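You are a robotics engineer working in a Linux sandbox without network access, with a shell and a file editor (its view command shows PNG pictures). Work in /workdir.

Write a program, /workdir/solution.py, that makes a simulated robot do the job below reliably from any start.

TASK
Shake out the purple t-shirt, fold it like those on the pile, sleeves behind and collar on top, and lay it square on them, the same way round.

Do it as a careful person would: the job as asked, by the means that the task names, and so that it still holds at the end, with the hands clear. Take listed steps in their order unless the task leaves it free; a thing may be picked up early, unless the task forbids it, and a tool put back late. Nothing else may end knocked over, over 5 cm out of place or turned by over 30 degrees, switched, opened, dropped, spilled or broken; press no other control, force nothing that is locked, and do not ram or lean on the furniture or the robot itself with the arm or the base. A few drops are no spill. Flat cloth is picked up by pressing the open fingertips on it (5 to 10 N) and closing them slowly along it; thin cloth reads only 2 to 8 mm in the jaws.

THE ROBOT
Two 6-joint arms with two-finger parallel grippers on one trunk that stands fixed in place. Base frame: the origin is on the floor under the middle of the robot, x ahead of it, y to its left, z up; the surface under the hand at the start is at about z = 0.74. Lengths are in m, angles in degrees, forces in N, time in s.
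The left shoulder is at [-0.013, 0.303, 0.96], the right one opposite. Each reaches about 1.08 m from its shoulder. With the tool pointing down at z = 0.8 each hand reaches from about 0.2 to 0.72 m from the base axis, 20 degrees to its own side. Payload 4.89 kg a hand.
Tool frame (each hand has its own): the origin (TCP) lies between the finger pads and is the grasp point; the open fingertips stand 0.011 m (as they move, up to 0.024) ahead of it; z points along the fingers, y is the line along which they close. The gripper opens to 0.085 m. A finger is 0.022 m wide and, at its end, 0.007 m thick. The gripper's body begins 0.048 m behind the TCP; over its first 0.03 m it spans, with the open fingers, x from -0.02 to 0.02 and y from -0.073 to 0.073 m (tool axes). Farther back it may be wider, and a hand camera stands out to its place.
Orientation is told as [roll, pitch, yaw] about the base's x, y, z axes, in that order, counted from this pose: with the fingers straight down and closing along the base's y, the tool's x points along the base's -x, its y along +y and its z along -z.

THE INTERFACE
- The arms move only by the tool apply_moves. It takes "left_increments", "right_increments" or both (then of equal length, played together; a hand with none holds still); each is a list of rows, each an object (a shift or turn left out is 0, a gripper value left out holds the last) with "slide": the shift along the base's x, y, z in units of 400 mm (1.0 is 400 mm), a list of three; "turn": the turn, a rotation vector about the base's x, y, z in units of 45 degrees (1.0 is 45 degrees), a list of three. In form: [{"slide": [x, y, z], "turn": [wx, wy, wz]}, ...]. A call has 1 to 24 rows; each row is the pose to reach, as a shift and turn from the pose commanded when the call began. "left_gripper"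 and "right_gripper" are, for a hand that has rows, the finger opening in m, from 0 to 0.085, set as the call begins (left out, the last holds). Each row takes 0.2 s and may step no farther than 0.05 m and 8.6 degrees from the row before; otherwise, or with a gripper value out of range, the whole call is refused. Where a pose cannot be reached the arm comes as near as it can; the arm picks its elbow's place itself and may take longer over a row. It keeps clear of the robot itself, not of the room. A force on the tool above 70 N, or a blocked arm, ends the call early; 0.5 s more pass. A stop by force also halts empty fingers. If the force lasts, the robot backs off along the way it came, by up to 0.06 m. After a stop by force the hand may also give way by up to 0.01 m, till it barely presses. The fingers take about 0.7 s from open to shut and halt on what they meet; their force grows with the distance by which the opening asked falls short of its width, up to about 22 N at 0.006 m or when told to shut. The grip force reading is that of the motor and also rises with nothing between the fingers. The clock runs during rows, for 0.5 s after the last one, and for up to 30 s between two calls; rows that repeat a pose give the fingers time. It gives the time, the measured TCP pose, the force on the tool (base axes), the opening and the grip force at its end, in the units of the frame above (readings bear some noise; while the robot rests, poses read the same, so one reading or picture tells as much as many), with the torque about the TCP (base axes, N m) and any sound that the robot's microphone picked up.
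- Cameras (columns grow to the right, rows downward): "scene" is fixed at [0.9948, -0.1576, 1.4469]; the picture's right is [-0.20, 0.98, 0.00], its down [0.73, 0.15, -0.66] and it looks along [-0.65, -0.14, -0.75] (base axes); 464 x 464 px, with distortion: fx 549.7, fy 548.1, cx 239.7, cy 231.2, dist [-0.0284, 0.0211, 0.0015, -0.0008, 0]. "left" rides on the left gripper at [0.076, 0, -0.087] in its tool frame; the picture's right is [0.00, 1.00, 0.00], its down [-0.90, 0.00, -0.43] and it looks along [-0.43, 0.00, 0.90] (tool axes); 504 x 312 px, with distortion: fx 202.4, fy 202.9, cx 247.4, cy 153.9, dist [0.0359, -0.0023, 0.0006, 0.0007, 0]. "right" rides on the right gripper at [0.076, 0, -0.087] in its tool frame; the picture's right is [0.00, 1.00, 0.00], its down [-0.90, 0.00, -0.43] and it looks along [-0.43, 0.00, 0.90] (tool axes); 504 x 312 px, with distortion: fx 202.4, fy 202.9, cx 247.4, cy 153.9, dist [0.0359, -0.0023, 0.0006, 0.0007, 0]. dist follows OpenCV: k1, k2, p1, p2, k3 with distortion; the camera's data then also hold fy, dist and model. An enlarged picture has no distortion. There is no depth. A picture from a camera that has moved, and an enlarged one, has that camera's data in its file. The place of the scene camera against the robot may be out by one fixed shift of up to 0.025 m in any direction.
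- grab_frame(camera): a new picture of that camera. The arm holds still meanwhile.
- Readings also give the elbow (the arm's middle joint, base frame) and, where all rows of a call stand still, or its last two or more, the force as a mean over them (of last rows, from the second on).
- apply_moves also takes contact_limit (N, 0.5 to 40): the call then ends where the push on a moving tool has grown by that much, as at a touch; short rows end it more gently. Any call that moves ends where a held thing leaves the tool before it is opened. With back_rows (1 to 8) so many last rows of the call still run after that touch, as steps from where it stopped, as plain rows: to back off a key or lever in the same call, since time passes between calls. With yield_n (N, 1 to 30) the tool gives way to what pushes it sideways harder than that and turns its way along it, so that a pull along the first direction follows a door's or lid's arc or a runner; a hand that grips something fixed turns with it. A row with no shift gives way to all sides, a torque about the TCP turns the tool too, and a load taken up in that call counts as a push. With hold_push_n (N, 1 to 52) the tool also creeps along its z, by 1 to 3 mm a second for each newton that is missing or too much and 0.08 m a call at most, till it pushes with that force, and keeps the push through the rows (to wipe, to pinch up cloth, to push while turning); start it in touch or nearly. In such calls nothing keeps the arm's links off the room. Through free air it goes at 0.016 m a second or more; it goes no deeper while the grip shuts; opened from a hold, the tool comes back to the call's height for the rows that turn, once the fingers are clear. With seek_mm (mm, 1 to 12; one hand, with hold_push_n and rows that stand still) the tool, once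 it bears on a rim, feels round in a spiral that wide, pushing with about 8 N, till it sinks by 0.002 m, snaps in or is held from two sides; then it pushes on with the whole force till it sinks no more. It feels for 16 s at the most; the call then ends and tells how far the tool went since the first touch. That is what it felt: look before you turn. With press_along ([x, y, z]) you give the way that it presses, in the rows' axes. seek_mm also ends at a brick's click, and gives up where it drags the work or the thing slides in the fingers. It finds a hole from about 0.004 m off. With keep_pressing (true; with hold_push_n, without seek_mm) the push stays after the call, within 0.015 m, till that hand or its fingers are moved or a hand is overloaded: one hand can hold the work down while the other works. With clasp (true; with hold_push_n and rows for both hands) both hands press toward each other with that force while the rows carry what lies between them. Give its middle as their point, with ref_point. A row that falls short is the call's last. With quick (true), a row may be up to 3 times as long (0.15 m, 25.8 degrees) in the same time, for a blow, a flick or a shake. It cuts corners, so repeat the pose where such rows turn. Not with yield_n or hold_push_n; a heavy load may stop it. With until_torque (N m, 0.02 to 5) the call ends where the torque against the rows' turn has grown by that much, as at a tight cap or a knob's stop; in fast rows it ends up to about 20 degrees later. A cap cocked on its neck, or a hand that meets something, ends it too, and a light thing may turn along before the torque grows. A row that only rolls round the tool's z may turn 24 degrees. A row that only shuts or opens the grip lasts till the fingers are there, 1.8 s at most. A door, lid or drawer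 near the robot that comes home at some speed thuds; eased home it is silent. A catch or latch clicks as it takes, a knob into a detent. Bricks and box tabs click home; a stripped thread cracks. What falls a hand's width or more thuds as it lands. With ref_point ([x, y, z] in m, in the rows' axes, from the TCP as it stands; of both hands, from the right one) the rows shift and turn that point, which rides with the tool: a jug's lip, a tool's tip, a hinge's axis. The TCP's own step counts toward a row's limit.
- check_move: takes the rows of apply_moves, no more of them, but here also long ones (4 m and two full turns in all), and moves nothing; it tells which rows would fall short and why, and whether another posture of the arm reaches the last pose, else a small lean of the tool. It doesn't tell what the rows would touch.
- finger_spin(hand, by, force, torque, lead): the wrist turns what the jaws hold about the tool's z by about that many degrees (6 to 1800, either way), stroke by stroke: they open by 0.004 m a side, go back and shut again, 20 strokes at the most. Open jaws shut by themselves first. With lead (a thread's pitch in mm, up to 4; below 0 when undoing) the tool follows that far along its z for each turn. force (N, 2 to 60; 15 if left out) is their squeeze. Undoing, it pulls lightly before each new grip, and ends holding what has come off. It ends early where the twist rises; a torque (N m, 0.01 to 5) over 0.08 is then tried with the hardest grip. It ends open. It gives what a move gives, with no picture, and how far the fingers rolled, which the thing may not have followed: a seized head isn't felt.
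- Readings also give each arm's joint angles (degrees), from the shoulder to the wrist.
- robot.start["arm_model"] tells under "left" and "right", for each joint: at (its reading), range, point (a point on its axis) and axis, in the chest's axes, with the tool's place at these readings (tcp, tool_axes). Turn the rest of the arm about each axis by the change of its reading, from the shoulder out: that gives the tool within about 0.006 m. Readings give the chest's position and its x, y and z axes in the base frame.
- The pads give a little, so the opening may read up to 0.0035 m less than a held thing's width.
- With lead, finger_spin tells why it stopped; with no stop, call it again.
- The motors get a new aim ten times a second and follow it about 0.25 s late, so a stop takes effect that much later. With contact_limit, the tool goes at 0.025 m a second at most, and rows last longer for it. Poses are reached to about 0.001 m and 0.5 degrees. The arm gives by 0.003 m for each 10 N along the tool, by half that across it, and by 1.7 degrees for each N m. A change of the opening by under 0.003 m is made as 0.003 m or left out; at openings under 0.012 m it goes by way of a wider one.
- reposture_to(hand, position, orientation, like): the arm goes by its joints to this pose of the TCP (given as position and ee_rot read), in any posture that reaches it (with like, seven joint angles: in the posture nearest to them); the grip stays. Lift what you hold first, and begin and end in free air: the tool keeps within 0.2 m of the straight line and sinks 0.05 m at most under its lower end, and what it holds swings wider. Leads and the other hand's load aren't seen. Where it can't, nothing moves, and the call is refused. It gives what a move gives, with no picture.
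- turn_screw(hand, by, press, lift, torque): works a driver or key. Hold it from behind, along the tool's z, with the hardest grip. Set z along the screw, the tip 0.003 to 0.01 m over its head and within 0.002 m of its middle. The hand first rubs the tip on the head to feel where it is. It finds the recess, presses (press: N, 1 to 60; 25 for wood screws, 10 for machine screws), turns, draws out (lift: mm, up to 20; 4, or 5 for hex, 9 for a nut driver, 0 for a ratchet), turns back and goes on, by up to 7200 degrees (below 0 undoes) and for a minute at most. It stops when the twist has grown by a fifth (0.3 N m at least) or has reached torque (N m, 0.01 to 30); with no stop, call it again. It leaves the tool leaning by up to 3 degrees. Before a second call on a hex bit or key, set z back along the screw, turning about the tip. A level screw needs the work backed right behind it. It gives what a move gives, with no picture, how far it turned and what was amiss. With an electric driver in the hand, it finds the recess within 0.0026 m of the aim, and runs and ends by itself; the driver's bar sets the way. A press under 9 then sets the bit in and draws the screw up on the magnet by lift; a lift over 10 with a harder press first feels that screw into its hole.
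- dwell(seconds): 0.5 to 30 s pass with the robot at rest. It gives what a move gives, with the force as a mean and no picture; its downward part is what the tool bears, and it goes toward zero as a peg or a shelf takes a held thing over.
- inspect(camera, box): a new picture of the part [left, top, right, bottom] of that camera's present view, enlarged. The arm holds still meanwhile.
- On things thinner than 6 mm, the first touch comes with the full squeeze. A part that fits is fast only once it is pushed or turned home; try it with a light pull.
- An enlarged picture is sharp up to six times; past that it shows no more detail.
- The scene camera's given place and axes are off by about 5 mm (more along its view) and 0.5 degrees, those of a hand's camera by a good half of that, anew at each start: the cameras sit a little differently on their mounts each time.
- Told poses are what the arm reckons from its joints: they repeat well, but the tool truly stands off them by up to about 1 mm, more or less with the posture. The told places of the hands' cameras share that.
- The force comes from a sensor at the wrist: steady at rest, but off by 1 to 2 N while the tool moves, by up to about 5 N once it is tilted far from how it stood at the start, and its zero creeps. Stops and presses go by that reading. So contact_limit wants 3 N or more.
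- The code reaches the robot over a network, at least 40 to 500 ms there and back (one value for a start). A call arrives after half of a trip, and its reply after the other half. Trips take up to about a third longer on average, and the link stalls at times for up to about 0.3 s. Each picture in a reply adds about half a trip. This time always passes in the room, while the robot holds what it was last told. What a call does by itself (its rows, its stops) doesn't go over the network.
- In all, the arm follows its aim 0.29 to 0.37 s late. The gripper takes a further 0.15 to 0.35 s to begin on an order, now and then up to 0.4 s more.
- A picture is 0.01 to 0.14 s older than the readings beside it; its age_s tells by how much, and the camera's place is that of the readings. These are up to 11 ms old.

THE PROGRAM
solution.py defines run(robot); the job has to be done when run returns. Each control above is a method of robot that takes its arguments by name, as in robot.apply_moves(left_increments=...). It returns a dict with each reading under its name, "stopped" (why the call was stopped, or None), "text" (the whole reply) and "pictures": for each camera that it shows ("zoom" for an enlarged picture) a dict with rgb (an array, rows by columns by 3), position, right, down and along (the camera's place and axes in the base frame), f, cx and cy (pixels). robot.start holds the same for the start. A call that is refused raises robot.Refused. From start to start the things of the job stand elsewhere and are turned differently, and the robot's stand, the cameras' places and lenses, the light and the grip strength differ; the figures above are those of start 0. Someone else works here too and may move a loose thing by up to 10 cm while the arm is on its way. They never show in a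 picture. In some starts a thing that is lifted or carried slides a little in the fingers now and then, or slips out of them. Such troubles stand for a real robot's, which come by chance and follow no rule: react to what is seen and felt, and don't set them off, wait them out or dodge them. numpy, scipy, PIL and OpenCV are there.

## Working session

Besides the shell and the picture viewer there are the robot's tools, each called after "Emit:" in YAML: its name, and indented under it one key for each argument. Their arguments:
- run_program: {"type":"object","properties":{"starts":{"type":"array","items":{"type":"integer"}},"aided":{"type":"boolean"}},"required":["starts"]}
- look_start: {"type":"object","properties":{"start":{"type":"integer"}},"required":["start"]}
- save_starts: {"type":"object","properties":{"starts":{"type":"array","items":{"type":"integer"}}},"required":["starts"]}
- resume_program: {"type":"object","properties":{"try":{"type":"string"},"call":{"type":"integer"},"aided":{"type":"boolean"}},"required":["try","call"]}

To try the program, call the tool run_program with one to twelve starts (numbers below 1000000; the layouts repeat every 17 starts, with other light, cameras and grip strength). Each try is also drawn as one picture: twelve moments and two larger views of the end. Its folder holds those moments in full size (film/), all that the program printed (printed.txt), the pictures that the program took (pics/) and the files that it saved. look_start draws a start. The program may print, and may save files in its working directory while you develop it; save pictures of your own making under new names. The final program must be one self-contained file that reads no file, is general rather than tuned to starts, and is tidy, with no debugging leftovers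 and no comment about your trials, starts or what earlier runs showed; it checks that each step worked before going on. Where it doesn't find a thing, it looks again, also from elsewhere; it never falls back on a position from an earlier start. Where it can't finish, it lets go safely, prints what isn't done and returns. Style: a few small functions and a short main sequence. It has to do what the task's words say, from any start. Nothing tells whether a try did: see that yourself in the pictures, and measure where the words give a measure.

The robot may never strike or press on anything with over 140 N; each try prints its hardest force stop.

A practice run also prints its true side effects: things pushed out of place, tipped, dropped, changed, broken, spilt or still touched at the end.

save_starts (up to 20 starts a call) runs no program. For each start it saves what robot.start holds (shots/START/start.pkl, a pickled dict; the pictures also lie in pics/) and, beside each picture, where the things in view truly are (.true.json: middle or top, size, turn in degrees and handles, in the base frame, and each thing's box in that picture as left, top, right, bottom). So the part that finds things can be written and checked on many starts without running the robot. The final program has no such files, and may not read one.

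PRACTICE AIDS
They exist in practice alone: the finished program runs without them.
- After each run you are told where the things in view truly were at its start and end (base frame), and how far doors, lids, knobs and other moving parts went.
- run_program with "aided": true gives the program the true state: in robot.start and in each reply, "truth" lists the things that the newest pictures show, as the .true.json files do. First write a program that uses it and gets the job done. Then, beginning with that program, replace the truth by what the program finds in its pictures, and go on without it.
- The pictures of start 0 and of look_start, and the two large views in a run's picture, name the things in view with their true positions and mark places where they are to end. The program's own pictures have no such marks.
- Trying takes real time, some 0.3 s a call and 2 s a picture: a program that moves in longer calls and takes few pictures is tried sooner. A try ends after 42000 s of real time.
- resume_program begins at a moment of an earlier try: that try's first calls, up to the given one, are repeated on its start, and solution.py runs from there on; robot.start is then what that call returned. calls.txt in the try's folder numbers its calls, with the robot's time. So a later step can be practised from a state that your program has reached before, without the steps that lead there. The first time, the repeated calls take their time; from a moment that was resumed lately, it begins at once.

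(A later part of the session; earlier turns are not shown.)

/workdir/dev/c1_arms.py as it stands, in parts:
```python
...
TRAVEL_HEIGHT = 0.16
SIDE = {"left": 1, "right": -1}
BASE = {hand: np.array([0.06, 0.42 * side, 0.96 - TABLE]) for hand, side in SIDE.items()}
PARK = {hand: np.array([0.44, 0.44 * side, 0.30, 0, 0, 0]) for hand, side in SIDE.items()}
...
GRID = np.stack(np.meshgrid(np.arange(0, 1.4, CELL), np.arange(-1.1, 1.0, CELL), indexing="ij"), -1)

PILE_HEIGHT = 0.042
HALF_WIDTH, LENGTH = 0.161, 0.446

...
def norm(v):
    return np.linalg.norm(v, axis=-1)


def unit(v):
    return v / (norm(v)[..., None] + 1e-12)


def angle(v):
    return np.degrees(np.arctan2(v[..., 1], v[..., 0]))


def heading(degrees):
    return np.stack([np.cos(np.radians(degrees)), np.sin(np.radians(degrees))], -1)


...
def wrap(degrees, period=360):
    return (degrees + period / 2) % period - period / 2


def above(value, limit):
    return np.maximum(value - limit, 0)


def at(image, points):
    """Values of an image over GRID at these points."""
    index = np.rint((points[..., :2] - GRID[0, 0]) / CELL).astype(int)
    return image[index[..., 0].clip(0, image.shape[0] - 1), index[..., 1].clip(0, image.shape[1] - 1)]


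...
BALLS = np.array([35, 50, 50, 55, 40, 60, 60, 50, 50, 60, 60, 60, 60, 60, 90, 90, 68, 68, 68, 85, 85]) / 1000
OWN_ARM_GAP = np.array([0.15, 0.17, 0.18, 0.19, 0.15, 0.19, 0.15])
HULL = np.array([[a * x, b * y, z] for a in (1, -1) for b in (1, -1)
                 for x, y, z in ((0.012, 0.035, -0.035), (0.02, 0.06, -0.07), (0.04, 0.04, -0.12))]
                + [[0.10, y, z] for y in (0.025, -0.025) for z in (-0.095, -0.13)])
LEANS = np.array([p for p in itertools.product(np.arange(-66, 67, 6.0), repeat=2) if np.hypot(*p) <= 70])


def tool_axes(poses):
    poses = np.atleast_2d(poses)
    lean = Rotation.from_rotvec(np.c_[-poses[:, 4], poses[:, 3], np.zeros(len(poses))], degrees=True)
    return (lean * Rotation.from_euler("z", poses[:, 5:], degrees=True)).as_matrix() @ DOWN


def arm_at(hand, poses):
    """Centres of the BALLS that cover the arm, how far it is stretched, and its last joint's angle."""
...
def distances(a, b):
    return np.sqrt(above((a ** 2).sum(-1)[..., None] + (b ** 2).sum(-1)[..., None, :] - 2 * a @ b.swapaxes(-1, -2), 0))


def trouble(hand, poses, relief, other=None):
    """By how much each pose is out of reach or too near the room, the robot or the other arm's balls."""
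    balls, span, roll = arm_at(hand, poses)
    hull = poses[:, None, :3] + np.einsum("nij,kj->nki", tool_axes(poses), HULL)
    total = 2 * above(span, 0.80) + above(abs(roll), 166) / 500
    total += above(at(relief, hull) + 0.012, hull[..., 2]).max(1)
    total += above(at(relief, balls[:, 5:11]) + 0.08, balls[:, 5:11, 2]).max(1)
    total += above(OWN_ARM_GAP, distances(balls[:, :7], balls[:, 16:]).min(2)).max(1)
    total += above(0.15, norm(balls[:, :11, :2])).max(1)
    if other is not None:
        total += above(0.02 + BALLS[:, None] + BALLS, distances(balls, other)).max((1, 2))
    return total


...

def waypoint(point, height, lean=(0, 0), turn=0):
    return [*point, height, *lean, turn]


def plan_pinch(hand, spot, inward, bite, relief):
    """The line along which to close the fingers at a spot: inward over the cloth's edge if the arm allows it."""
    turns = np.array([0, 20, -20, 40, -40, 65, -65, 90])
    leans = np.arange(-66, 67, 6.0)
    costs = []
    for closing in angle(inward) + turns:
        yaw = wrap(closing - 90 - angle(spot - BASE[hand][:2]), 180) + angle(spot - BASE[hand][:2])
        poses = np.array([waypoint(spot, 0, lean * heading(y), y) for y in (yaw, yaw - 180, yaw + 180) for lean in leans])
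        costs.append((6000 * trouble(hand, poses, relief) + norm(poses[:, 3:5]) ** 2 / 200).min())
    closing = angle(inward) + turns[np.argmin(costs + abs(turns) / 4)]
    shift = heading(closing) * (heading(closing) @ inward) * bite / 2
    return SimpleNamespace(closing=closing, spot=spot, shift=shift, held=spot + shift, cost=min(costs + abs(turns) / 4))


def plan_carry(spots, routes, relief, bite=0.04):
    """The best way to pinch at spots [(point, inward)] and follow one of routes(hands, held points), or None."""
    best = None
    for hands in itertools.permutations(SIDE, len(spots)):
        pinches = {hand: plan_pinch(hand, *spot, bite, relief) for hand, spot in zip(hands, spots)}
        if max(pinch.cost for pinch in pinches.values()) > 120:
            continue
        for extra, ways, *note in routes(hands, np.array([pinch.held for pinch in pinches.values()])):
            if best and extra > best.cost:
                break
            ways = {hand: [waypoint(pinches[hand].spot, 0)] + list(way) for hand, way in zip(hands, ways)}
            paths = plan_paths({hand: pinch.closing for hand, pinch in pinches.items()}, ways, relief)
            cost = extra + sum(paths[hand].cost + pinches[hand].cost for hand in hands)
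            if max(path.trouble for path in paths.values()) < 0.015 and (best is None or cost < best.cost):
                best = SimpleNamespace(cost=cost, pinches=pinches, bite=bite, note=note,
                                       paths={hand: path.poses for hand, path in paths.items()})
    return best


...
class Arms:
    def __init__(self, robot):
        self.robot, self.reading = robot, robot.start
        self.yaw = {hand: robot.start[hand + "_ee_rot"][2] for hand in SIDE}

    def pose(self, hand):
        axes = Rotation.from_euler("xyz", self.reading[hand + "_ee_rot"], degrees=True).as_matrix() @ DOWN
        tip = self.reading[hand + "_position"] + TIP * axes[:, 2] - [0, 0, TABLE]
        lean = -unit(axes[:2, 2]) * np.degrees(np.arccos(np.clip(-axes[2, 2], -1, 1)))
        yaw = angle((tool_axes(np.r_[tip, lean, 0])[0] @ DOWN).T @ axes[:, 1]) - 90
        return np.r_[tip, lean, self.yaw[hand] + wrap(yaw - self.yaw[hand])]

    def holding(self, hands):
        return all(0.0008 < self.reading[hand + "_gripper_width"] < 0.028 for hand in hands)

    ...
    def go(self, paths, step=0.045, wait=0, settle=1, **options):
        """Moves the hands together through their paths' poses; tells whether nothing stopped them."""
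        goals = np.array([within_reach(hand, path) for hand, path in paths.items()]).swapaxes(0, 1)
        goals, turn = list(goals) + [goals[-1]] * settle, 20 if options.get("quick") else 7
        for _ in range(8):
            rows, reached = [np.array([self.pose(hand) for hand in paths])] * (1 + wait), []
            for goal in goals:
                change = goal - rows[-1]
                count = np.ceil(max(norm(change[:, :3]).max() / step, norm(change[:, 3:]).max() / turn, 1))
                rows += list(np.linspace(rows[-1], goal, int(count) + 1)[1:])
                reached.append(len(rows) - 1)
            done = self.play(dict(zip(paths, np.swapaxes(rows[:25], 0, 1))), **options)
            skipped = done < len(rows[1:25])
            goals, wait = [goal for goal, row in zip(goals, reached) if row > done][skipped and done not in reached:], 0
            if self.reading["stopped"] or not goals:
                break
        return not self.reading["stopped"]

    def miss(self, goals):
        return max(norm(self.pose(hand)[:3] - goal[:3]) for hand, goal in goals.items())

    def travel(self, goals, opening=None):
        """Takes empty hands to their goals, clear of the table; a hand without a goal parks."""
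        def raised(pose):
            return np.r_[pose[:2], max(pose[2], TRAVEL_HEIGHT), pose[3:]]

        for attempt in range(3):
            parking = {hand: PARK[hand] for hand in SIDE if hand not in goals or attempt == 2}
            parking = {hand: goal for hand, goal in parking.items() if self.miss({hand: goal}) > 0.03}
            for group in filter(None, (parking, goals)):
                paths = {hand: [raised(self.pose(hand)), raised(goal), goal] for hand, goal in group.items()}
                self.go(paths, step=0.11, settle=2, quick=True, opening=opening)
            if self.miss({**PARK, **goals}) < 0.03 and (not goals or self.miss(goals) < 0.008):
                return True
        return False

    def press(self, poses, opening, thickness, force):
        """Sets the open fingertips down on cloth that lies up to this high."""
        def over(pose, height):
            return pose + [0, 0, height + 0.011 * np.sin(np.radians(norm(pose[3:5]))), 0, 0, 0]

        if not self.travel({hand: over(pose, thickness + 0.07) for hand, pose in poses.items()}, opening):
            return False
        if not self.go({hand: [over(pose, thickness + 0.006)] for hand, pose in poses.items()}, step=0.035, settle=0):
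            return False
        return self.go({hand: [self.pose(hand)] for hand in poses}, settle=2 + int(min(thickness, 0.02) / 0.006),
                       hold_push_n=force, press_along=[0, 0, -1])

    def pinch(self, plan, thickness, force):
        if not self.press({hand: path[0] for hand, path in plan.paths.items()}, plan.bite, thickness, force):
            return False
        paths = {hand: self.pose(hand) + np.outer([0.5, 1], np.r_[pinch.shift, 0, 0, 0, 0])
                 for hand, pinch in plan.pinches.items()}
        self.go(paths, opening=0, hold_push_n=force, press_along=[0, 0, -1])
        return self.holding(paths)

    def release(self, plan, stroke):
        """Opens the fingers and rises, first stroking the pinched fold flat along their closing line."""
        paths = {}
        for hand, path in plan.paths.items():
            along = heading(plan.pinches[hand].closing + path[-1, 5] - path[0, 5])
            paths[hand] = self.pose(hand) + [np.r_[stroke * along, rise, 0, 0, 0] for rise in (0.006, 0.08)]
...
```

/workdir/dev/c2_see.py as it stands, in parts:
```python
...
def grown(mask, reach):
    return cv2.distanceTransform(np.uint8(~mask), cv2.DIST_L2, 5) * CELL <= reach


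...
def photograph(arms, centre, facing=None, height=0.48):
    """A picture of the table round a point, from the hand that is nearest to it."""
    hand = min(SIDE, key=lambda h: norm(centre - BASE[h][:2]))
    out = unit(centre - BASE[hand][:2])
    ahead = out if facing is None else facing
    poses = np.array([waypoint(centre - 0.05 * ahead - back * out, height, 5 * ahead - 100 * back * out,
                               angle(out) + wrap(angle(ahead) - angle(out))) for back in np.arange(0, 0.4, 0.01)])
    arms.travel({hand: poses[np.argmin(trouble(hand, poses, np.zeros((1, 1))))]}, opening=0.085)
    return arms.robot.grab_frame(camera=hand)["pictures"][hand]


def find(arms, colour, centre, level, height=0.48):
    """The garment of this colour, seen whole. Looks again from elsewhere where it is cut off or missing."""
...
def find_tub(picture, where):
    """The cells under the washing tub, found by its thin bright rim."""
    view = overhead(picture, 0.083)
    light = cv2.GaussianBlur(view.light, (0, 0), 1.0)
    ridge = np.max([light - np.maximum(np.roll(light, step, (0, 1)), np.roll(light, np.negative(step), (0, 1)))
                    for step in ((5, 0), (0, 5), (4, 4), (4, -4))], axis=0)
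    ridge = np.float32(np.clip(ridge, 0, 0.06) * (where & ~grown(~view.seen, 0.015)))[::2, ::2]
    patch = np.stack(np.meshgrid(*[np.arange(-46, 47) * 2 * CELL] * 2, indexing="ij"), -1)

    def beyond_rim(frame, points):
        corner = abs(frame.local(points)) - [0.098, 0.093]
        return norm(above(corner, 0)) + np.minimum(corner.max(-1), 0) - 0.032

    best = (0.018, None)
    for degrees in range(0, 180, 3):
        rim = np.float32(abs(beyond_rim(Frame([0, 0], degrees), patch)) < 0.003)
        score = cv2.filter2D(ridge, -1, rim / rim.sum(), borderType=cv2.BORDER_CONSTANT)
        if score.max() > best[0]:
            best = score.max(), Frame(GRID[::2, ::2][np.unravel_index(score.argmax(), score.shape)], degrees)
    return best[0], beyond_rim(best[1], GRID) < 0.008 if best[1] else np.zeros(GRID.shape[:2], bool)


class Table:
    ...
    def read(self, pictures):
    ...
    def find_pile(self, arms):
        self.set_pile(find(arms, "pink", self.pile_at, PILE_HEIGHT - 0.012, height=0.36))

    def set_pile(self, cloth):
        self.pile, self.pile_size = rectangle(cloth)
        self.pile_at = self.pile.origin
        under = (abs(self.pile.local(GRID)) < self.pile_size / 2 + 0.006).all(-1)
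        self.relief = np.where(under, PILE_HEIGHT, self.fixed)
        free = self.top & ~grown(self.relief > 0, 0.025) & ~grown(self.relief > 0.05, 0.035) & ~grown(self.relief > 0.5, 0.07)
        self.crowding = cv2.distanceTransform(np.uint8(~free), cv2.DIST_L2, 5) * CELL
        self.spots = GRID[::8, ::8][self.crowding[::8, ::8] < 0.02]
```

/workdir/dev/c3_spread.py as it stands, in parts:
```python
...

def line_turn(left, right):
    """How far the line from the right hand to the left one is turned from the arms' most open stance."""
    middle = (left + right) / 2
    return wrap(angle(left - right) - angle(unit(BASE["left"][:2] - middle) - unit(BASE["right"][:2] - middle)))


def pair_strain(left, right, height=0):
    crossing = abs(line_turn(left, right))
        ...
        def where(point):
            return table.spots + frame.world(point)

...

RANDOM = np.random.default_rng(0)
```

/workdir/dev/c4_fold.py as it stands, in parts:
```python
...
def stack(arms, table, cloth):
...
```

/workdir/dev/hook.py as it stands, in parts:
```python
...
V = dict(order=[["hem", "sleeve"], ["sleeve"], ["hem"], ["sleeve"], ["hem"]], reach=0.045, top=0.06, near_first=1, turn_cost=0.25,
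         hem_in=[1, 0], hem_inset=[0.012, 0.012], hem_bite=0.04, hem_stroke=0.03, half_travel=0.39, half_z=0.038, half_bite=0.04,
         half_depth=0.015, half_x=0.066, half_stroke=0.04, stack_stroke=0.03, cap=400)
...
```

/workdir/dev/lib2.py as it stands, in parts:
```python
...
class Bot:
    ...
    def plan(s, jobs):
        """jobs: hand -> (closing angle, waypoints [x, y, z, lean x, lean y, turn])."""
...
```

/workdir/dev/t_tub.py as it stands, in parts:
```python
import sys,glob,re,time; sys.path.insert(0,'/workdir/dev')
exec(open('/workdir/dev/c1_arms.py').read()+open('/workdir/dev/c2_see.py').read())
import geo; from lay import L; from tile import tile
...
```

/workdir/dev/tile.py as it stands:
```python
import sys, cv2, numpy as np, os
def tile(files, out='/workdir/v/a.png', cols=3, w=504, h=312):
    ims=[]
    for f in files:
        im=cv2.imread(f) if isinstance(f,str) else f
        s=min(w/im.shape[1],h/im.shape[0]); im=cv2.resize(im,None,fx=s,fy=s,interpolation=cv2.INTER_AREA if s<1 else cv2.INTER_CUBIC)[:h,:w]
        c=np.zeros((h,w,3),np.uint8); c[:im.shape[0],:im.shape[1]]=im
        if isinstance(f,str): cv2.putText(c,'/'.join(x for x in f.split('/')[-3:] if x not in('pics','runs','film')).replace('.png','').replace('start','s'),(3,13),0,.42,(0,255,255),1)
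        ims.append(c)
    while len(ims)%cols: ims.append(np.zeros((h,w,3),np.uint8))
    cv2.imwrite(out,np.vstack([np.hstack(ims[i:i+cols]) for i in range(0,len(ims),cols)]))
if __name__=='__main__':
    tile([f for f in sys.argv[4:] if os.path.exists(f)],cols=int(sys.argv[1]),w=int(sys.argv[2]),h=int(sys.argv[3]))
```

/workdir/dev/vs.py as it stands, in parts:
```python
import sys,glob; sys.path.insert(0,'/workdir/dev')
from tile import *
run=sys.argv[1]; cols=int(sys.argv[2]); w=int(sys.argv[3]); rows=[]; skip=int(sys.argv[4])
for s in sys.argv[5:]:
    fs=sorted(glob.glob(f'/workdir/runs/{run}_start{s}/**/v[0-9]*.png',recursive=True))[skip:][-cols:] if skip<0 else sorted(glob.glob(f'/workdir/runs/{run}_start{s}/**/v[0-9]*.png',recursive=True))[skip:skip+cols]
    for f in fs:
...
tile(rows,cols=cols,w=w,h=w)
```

View /workdir/v/a.png

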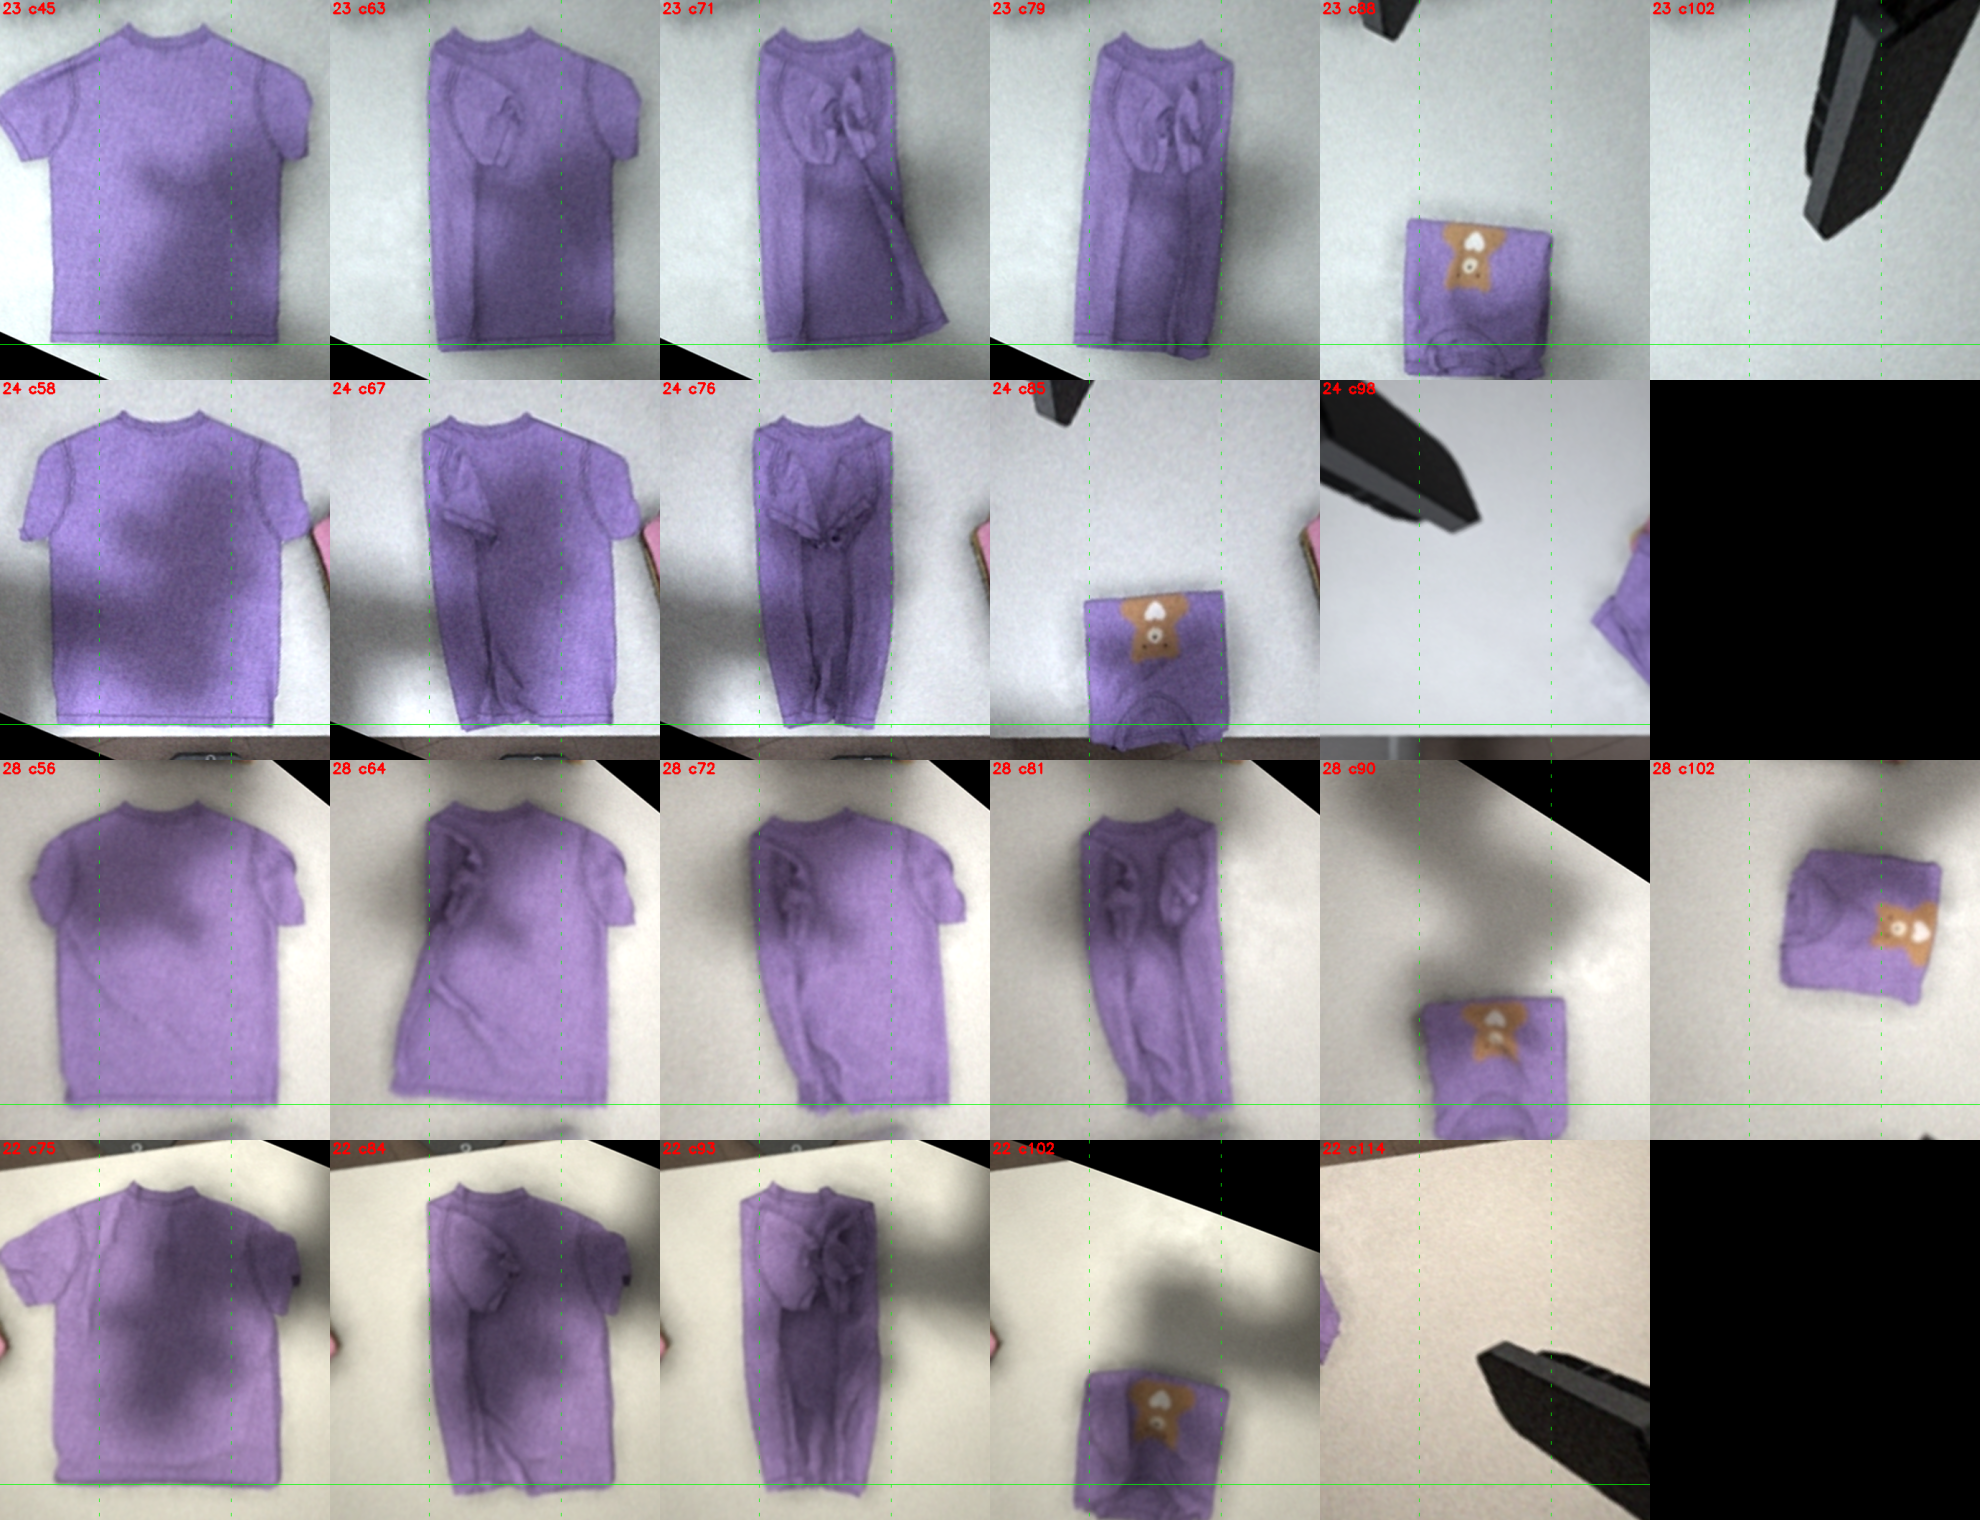

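```bash
cd /workdir; cp -r dev /tmp/dev_017; python3 - <<'EOF'
import re
s=open('dev/c1_arms.py').read()
a=s.index('LEANS = np.array'); b=s.index('def tool_axes')
s=s[:a]+'''LEANS = np.array([p for p in itertools.product(np.arange(-67.5, 68, 7.5), repeat=2) if np.hypot(*p) <= 70])
LEAN_CHANGE = norm(LEANS[:, None] - LEANS) ** 2 / 60


'''+s[b:]
a=s.index('def trouble'); b=s.index('def waypoint')
s=s[:a]+'''def trouble(hand, poses, relief):
    """By how much each pose is out of reach or too near the room or the robot's body; and the arm's balls."""
    shape, poses = poses.shape[:-1], poses.reshape(-1, 6)
    balls, span, roll = arm_at(hand, poses)
    hull = poses[:, None, :3] + HULL @ tool_axes(poses).swapaxes(1, 2)
    total = 2 * above(span, 0.80) + above(abs(roll), 166) / 500 + above(at(relief, poses), poses[:, 2])
    total += above(at(relief, hull) + 0.012, hull[..., 2]).max(1)
    total += above(at(relief, balls[:, 5:11]) + 0.08, balls[:, 5:11, 2]).max(1)
    total += above(OWN_ARM_GAP, distances(balls[:, :7], balls[:, 16:]).min(2)).max(1)
    total += above(0.15, norm(balls[:, :11, :2])).max(1)
    return total.reshape(shape), balls.reshape(*shape, -1, 3)


def clash(balls, others, margin):
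    """By how much two arms are nearer to each other than the margin."""
    return above(margin + BALLS[:, None] + BALLS, distances(balls, others)).max((-1, -2))


def within_reach(hand, poses):
    poses = np.array(poses, float)
    poses[:, :2] -= 1.2 * above(arm_at(hand, poses)[1], 0.807)[:, None] * unit(poses[:, :2] - BASE[hand][:2])
    return poses


def rows_between(start, end, step, turn):
    change = end - start
    count = np.ceil(max(norm(change[:, :3]).max() / step, norm(change[:, 3:]).max() / turn, 1))
    return list(np.linspace(start, end, int(count) + 1)[1:])


def plan_travel(start, goal, relief):
    """A route of poses for both hands that keeps them high and the arms apart, and how tight it gets."""
    def raised(poses):
        return np.maximum(poses, [-np.inf, -np.inf, TRAVEL_HEIGHT, -np.inf, -np.inf, -np.inf])

    def rated(stations):
        route = np.array([start, raised(start), *raised(stations), raised(goal), goal])
        rows = np.vstack([rows_between(a, b, 0.04, 8) for a, b in zip(route, route[1:])])
        (left, left_balls), (right, right_balls) = (trouble(hand, rows[:, i], relief) for i, hand in enumerate(SIDE))
        tight = clash(left_balls, right_balls, 0.08)
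        return SimpleNamespace(route=route, tight=tight.max(), cost=len(rows) + 1e4 * np.sum(tight ** 2 + left ** 2 + right ** 2),
                               clear=tight.max() <= max(tight[0], tight[-1], 0.02) and max(left + right) < 0.03)

    best = rated(np.empty((0, 2, 6)))
    if not best.clear:
        stops = np.array([start, list(PARK.values()), goal])
        orders = [[0, 0, 0], [0, 0, 1], [0, 1, 1], [1, 1, 1], [0, 1, 2], [1, 1, 2], [1, 2, 2], [2, 2, 2]]
        routes = [rated(np.stack([stops[a, 0], stops[b, 1]], 1)) for a in orders for b in orders]
        best = min(routes + [rated(np.linspace(start, goal, 5)[1:-1])], key=lambda option: option.cost)
        for _ in range(0 if best.clear else 250):
            change = RANDOM.normal(size=(3, 2, 6)) * [0.06, 0.06, 0.06, 12, 12, 20] * (RANDOM.random((3, 2, 1)) < 0.3)
            best = min(best, rated(best.route[2:-2] + change), key=lambda option: option.cost)
    return best


def lean_choices(hand, closing, way, relief):
    """All poses along a way of [x, y, height, wished lean, turn], by [way round, waypoint, lean], with their cost."""
    swing = angle(way[0, :2] - BASE[hand][:2])
    yaws = swing + wrap(closing + np.array([-90, 90]) - swing)
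    poses = np.tile(way[:, None], (2, 1, len(LEANS), 1))
    poses[..., 3:5] = (LEANS @ np.stack([heading(yaws), heading(yaws + 90)], 1))[:, None]
    poses[..., 5] += yaws[:, None, None]
    bad, balls = trouble(hand, poses, relief)
    cost = norm(poses[..., 3:5] - way[:, None, 3:5]) ** 2 / 60
    cost[:, 0] += np.where(LEANS[:, 1] == 0, 0.02 * abs(yaws - swing)[:, None], np.inf)
    return SimpleNamespace(poses=poses, bad=bad, balls=balls, cost=cost)


def smoothest(choices, others):
    """The path through the choices that changes its lean least and keeps clear of the other arm's balls."""
    bad = choices.bad + sum(clash(choices.balls, balls[:, None], 0.035) for balls in others)
    cost = choices.cost + 6000 * bad
    total, links = cost[:, 0], []
    for row in cost.swapaxes(0, 1)[1:]:
        step = total[:, None] + LEAN_CHANGE
        links.append(step.argmin(2))
        total = step.min(2) + row
    way_round, *leans = np.unravel_index(total.argmin(), total.shape)
    for link in links[::-1]:
        leans.insert(0, link[way_round, leans[0]])
    index = way_round, np.arange(len(leans)), leans
    return SimpleNamespace(cost=total.min(), poses=choices.poses[index], balls=choices.balls[index], trouble=bad[index].max())


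def plan_paths(closings, ways, relief):
    """Paths for one hand or both, each planned in turn round the other."""
    choices = {hand: lean_choices(hand, closings[hand], np.array(way, float), relief) for hand, way in ways.items()}
    parked = [arm_at(hand, PARK[hand])[0] for hand in SIDE if hand not in ways]
    paths = {}
    for hand in list(ways) * (2 * len(ways) - 1):
        paths[hand] = smoothest(choices[hand], parked + [path.balls for other, path in paths.items() if other != hand])
    return paths


'''+s[b:]
s=s.replace('''    leans = np.arange(-66, 67, 6.0)
''','''    leans = np.unique(LEANS)
''').replace("6000 * trouble(hand, poses, relief) + norm","6000 * trouble(hand, poses, relief)[0] + norm")
s=s.replace('''        if max(pinch.cost for pinch in pinches.values()) > 120:
            continue
''','''        crossed = len(hands) == 2 and abs(line_turn(pinches["left"].spot, pinches["right"].spot)) > 105
        if crossed or max(pinch.cost for pinch in pinches.values()) > 120:
            continue
''').replace("paths.values()) < 0.015 and","paths.values()) < 0.012 and")
s=s.replace('''def plan_pinch(''','''def line_turn(left, right):
    """How far the line from the right hand to the left one is turned from the arms' most open stance."""
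    middle = (left + right) / 2
    return wrap(angle(left - right) - angle(unit(BASE["left"][:2] - middle) - unit(BASE["right"][:2] - middle)))


def plan_pinch(''')
s=s.replace('''        self.robot, self.reading = robot, robot.start
''','''        self.robot, self.reading, self.relief = robot, robot.start, np.zeros((1, 1))
''')
s=s.replace('''                change = goal - rows[-1]
                count = np.ceil(max(norm(change[:, :3]).max() / step, norm(change[:, 3:]).max() / turn, 1))
                rows += list(np.linspace(rows[-1], goal, int(count) + 1)[1:])
''','''                rows += rows_between(rows[-1], goal, step, turn)
''')
a=s.index('    def travel(')
s=s[:a]+'''    def travel(self, goals, opening=None):
        """Takes empty hands to their goals; a hand without a goal parks."""
        for attempt in range(4):
            ends = {**PARK, **(goals if attempt != 2 else {})}
            way = plan_travel(np.array([self.pose(hand) for hand in SIDE]), np.array(list(ends.values())), self.relief)
            pace = dict(step=0.11, quick=True) if way.tight < 0.03 and attempt == 0 else dict(step=0.04)
            self.go(dict(zip(SIDE, way.route[1:].swapaxes(0, 1))), opening=opening, **pace)
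            if self.miss({**PARK, **goals}) < 0.03 and (not goals or self.miss(goals) < 0.01):
                return True
        return False

    def press(self, poses, opening, thickness, force):
        """Sets the open fingertips down on cloth that lies up to this high."""
        def over(height):
            return {hand: pose + [0, 0, height + 0.011 * np.sin(np.radians(norm(pose[3:5]))), 0, 0, 0] for hand, pose in poses.items()}

        return (self.travel(over(0.115), opening)
                and self.go({hand: [pose] for hand, pose in over(thickness + 0.006).items()}, step=0.03, settle=0)
                and self.go({hand: [self.pose(hand)] for hand in poses}, settle=2 + int(min(thickness, 0.02) / 0.006),
                            hold_push_n=force, press_along=[0, 0, -1]))

    def pinch(self, plan, thickness, force):
        """Presses, then sweeps the outer finger over the cloth's edge to the inner one."""
        if not self.press({hand: path[0] for hand, path in plan.paths.items()}, plan.bite, thickness, force):
            return False
        paths = {hand: self.pose(hand) + np.outer([0.5, 1], np.r_[pinch.shift, 0, 0, 0, 0])
                 for hand, pinch in plan.pinches.items()}
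        self.go(paths, wait=V["pinch_wait"], opening=0, hold_push_n=force, press_along=[0, 0, -1])
        return self.holding(paths)

    def release(self, plan, stroke):
        """Opens the fingers and rises, first stroking the pinched fold flat along their closing line."""
        self.go({hand: [self.pose(hand)] for hand in plan.paths}, settle=0, opening=plan.bite)
        paths = {}
        for hand, path in plan.paths.items():
            along = heading(plan.pinches[hand].closing + path[-1, 5] - path[0, 5])
            paths[hand] = self.pose(hand) + [np.r_[stroke * along, rise, 0, 0, 0] for rise in (0.006, 0.095)]
        self.go(paths, step=0.03, settle=0)

    def carry(self, plan, thickness=0.0, force=7, stroke=0.0, shake_at=None, slow_from=None):
        """Pinches, follows the plan and lets go; tells whether the cloth was held all the way."""
        def follow(index, **options):
            return self.go({hand: path[index] for hand, path in plan.paths.items()}, **options)

        if plan is None:
            return False
        held = self.pinch(plan, thickness, force)
        if held and shake_at:
            held = (follow(slice(1, shake_at + 1), settle=0)
                    and follow(shake_at + np.array([1, 1, 0, 0, 1, 1, 0, 0]), step=0.14, settle=0, quick=True)
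                    and follow(slice(shake_at + 2, None), wait=V["lay_wait"], step=V["lay_step"]))
        elif held and slow_from:
            held = follow(slice(1, slow_from), step=0.035) and peek(self) and follow(slice(slow_from, None), step=0.02)
        elif held:
            held = follow(slice(1, None), step=0.035)
        if not held and max(self.pose(hand)[2] for hand in plan.paths) > 0.17:
            follow(slice(-2, None))
        self.release(plan, stroke * held)
        return held
'''
s=s.replace('''
PILE_HEIGHT = 0.042''','''RANDOM = np.random.default_rng(0)

PILE_HEIGHT = 0.042''')
open('dev/c1_arms.py','w').write(s)

s=open('dev/c2_see.py').read()
s=s.replace("np.argmin(trouble(hand, poses, np.zeros((1, 1))))","np.argmin(trouble(hand, poses, arms.relief)[0])")
s=s.replace("beyond_rim(best[1], GRID) < 0.008","beyond_rim(best[1], GRID) < 0.025").replace("~grown(self.relief > 0.05, 0.035)","~grown(self.relief > 0.05, 0.03)")
s=s.replace('''        self.set_pile(find(arms, "pink", self.pile_at, PILE_HEIGHT - 0.012, height=0.36))
''','''        self.set_pile(find(arms, "pink", self.pile_at, PILE_HEIGHT - 0.012, height=0.36))
        arms.relief = self.relief
''')
open('dev/c2_see.py','w').write(s)
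EOF
cat dev/mock1.py; cat dev/t_hem.py
```

```text
"""kinematic mock with a drawn shirt: checks for bugs only"""
import sys, os, pickle, json, time, numpy as np, cv2, importlib.util
sys.path.insert(0,'/workdir/dev'); import geo
from scipy.spatial.transform import Rotation as Rot
R0=np.diag([-1.,1,-1])
FLAT=np.array([(.161,0),(.161,.266),(.2,.265),(.245,.335),(.135,.398),(.052,.446),(0,.428)]); FLAT=np.vstack([FLAT,FLAT[-2::-1]*[-1,1]])
STRIP=np.array([(.095,0),(.095,.42),(.052,.446),(-.052,.446),(-.095,.42),(-.095,0)])
class Robot:
    class Refused(Exception): pass
    def __init__(s,k,script):
        s.start=pickle.load(open(f'/workdir/shots/{k}/start.pkl','rb')); s.start['truth']=json.load(open(f'/workdir/shots/{k}/pics/000_scene.true.json'))['things']+json.load(open(f'/workdir/shots/{k}/pics/000_left.true.json'))['things']
        s.st={k:v for k,v in s.start.items() if k not in('pictures','truth')}; s.script=script; s.n=0
    def apply_moves(s,**a):
        n=0
        for h in('left','right'):
            rows=a.get(h+'_increments')
            if rows is None: continue
            assert 1<=len(rows)<=24 and n in (0,len(rows)); n=len(rows); pp=np.zeros(3); pr=Rot.identity()
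            for r in rows:
                p=np.array(r.get('slide',[0,0,0]))*.4; q=Rot.from_rotvec(np.array(r.get('turn',[0,0,0]))*45,degrees=True); k=3 if a.get('quick') else 1
                assert np.linalg.norm(p-pp)<=.05*k and np.degrees((q*pr.inv()).magnitude())<=8.6*k,(p,pp)
                pp,pr=p,q
            s.st[h+'_position']=(s.st[h+'_position']+pp).tolist()
            s.st[h+'_ee_rot']=(pr*Rot.from_euler('xyz',s.st[h+'_ee_rot'],degrees=True)).as_euler('xyz',degrees=True).tolist()
            if h+'_gripper' in a: s.st[h+'_gripper_width']=max(a[h+'_gripper'],.002)
        s.st['clock']=round(s.st['clock']+n*.2+.9,1)
        return dict(s.st)
    def grab_frame(s,camera,**k):
        p=dict(s.start['pictures'][camera])
        if camera=='scene': return dict(pictures={camera:p},truth=[])
        R=Rot.from_euler('xyz',s.st[camera+'_ee_rot'],degrees=True).as_matrix()@R0
        p.update(position=s.st[camera+'_position']+R@[.076,0,-.087],right=R@[0,1,0],down=R@[-.903,0,-.43],along=R@[-.43,0,.903])
        poly,o,a=s.script(s); v=np.array([np.cos(np.radians(a)),np.sin(np.radians(a))]); e=np.array([-v[1],v[0]])
        w=lambda q:np.column_stack([o+q[:,:1]*e+q[:,1:]*v,np.full(len(q),.748)])
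        im=np.full((312,504,3),170,np.uint8); cv2.fillPoly(im,[geo.project(p,w(poly)).astype(np.int32)],(135,100,180)); p['rgb']=im
        c=w(np.array([(-.161,0),(.161,0),(-.245,.335),(.245,.335),(0,.428)])).round(3).tolist(); s.n+=1
        return dict(pictures={camera:p},truth=[dict(name='purple',top_z=0,lies_open=0,own_corners=c[:4],neck=c[4])])
    inspect=grab_frame
if __name__=='__main__':
    sp=importlib.util.spec_from_file_location('m','/workdir/solution.py'); m=importlib.util.module_from_spec(sp); sp.loader.exec_module(m)
    os.makedirs('/tmp/mock',exist_ok=True); os.chdir('/tmp/mock'); k=int(sys.argv[1]); V=[v for v in m.VARIANTS.values() if v['start']==k][0]
    def script(s):
        ns=2 if V.get('side')=='2' else 4
        n=np.array([.7071,-.7071]); t=np.array([.7071,.7071]); O=np.array([.696,-.25])-.221*n
        first=(np.array([.8,.11]),180) if k%17==1 else (O+.22*n+(-V["sg"]*.185-.04)*t,45 if V['sg']>0 else 225)
        pose=(np.array([.915,.135]),180) if k%17==1 else (O+.24*n+.155*t,225) if V['sg']<0 else (O+.24*n-.27*t,45)
        if s.n==0: return (FLAT,*first)
        if s.n<=ns or V.get('lay',1)<1: return (FLAT,*pose)
        if s.n==ns+1: return (STRIP,*pose)
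        hem=V['half']=='hem' or V['half']=='auto' and pose[1]==225
        return (np.array([(.095,0),(.095,.225),(-.095,.225),(-.095,0)])+[0,.22*hem],*pose)
    t0=time.time(); m.run(Robot(k,script)); print('cpu',round(time.time()-t0,1))
import sys,glob,re,time; sys.path.insert(0,'/workdir/dev')
exec(''.join(open('/workdir/dev/'+f).read() for f in ('c1_arms.py','c2_see.py','c3_spread.py')))
import geo; from tile import tile
ims=[]
for d in sorted(glob.glob('/workdir/runs/009_start*'))+sorted(glob.glob('/workdir/runs/00[345]_start*')):
    fs=sorted(f for f in glob.glob(d+'/pics/*.png') if '000_' not in f and 'scene' not in f)
    for f in fs[:5 if d[-2:] in('40','57') or '009' not in d else 2]:
        p=geo.load(f); v=overhead(p,.006); c=garment(v,v.purple&v.seen)
        if not c: continue
        t0=time.time(); hem,m=find_hem(c); fl=hem and flat_frame(c,hem); ms=abs(gaps(c,fit(c,hem,BODY),BODY)) if hem else np.ones(1)
        o=cv2.remap(p['rgb'],*np.nan_to_num(geo.project(p,np.dstack([GRID,np.full(GRID.shape[:2],.746)])),nan=-9).astype(np.float32).transpose(2,0,1),cv2.INTER_LINEAR)[...,::-1].copy()
        px=lambda q:tuple(((q-GRID[0,0])/CELL).round().astype(int)[::-1].tolist())
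        if hem:
            for q in (fl.world(BODY) if fl else hem.world(HEM_END)): cv2.circle(o,px(q),2,(0,255,0) if fl else (0,255,255) if m<.009 else (0,0,255),-1)
        j,i=px(c.points.mean(0)); o=o[max(i-160,0):i+160,j-160:j+160][::-1,::-1].copy()
        cv2.putText(o,f"{d[-7:]} {m*1000:.1f} | {ms.mean()*1000:.1f} {np.percentile(ms,95)*1000:.0f} e{len(c.emblem)*4e-2:.0f}",(2,20),0,.7,(255,0,0),2); ims.append(o)
tile(ims,cols=9,w=210,h=210)
```

```bash
cd /workdir; python3 dev/vs.py 017 9 220 1 17 18 19 20 21 25 26 29
```

```text
(no output)
```

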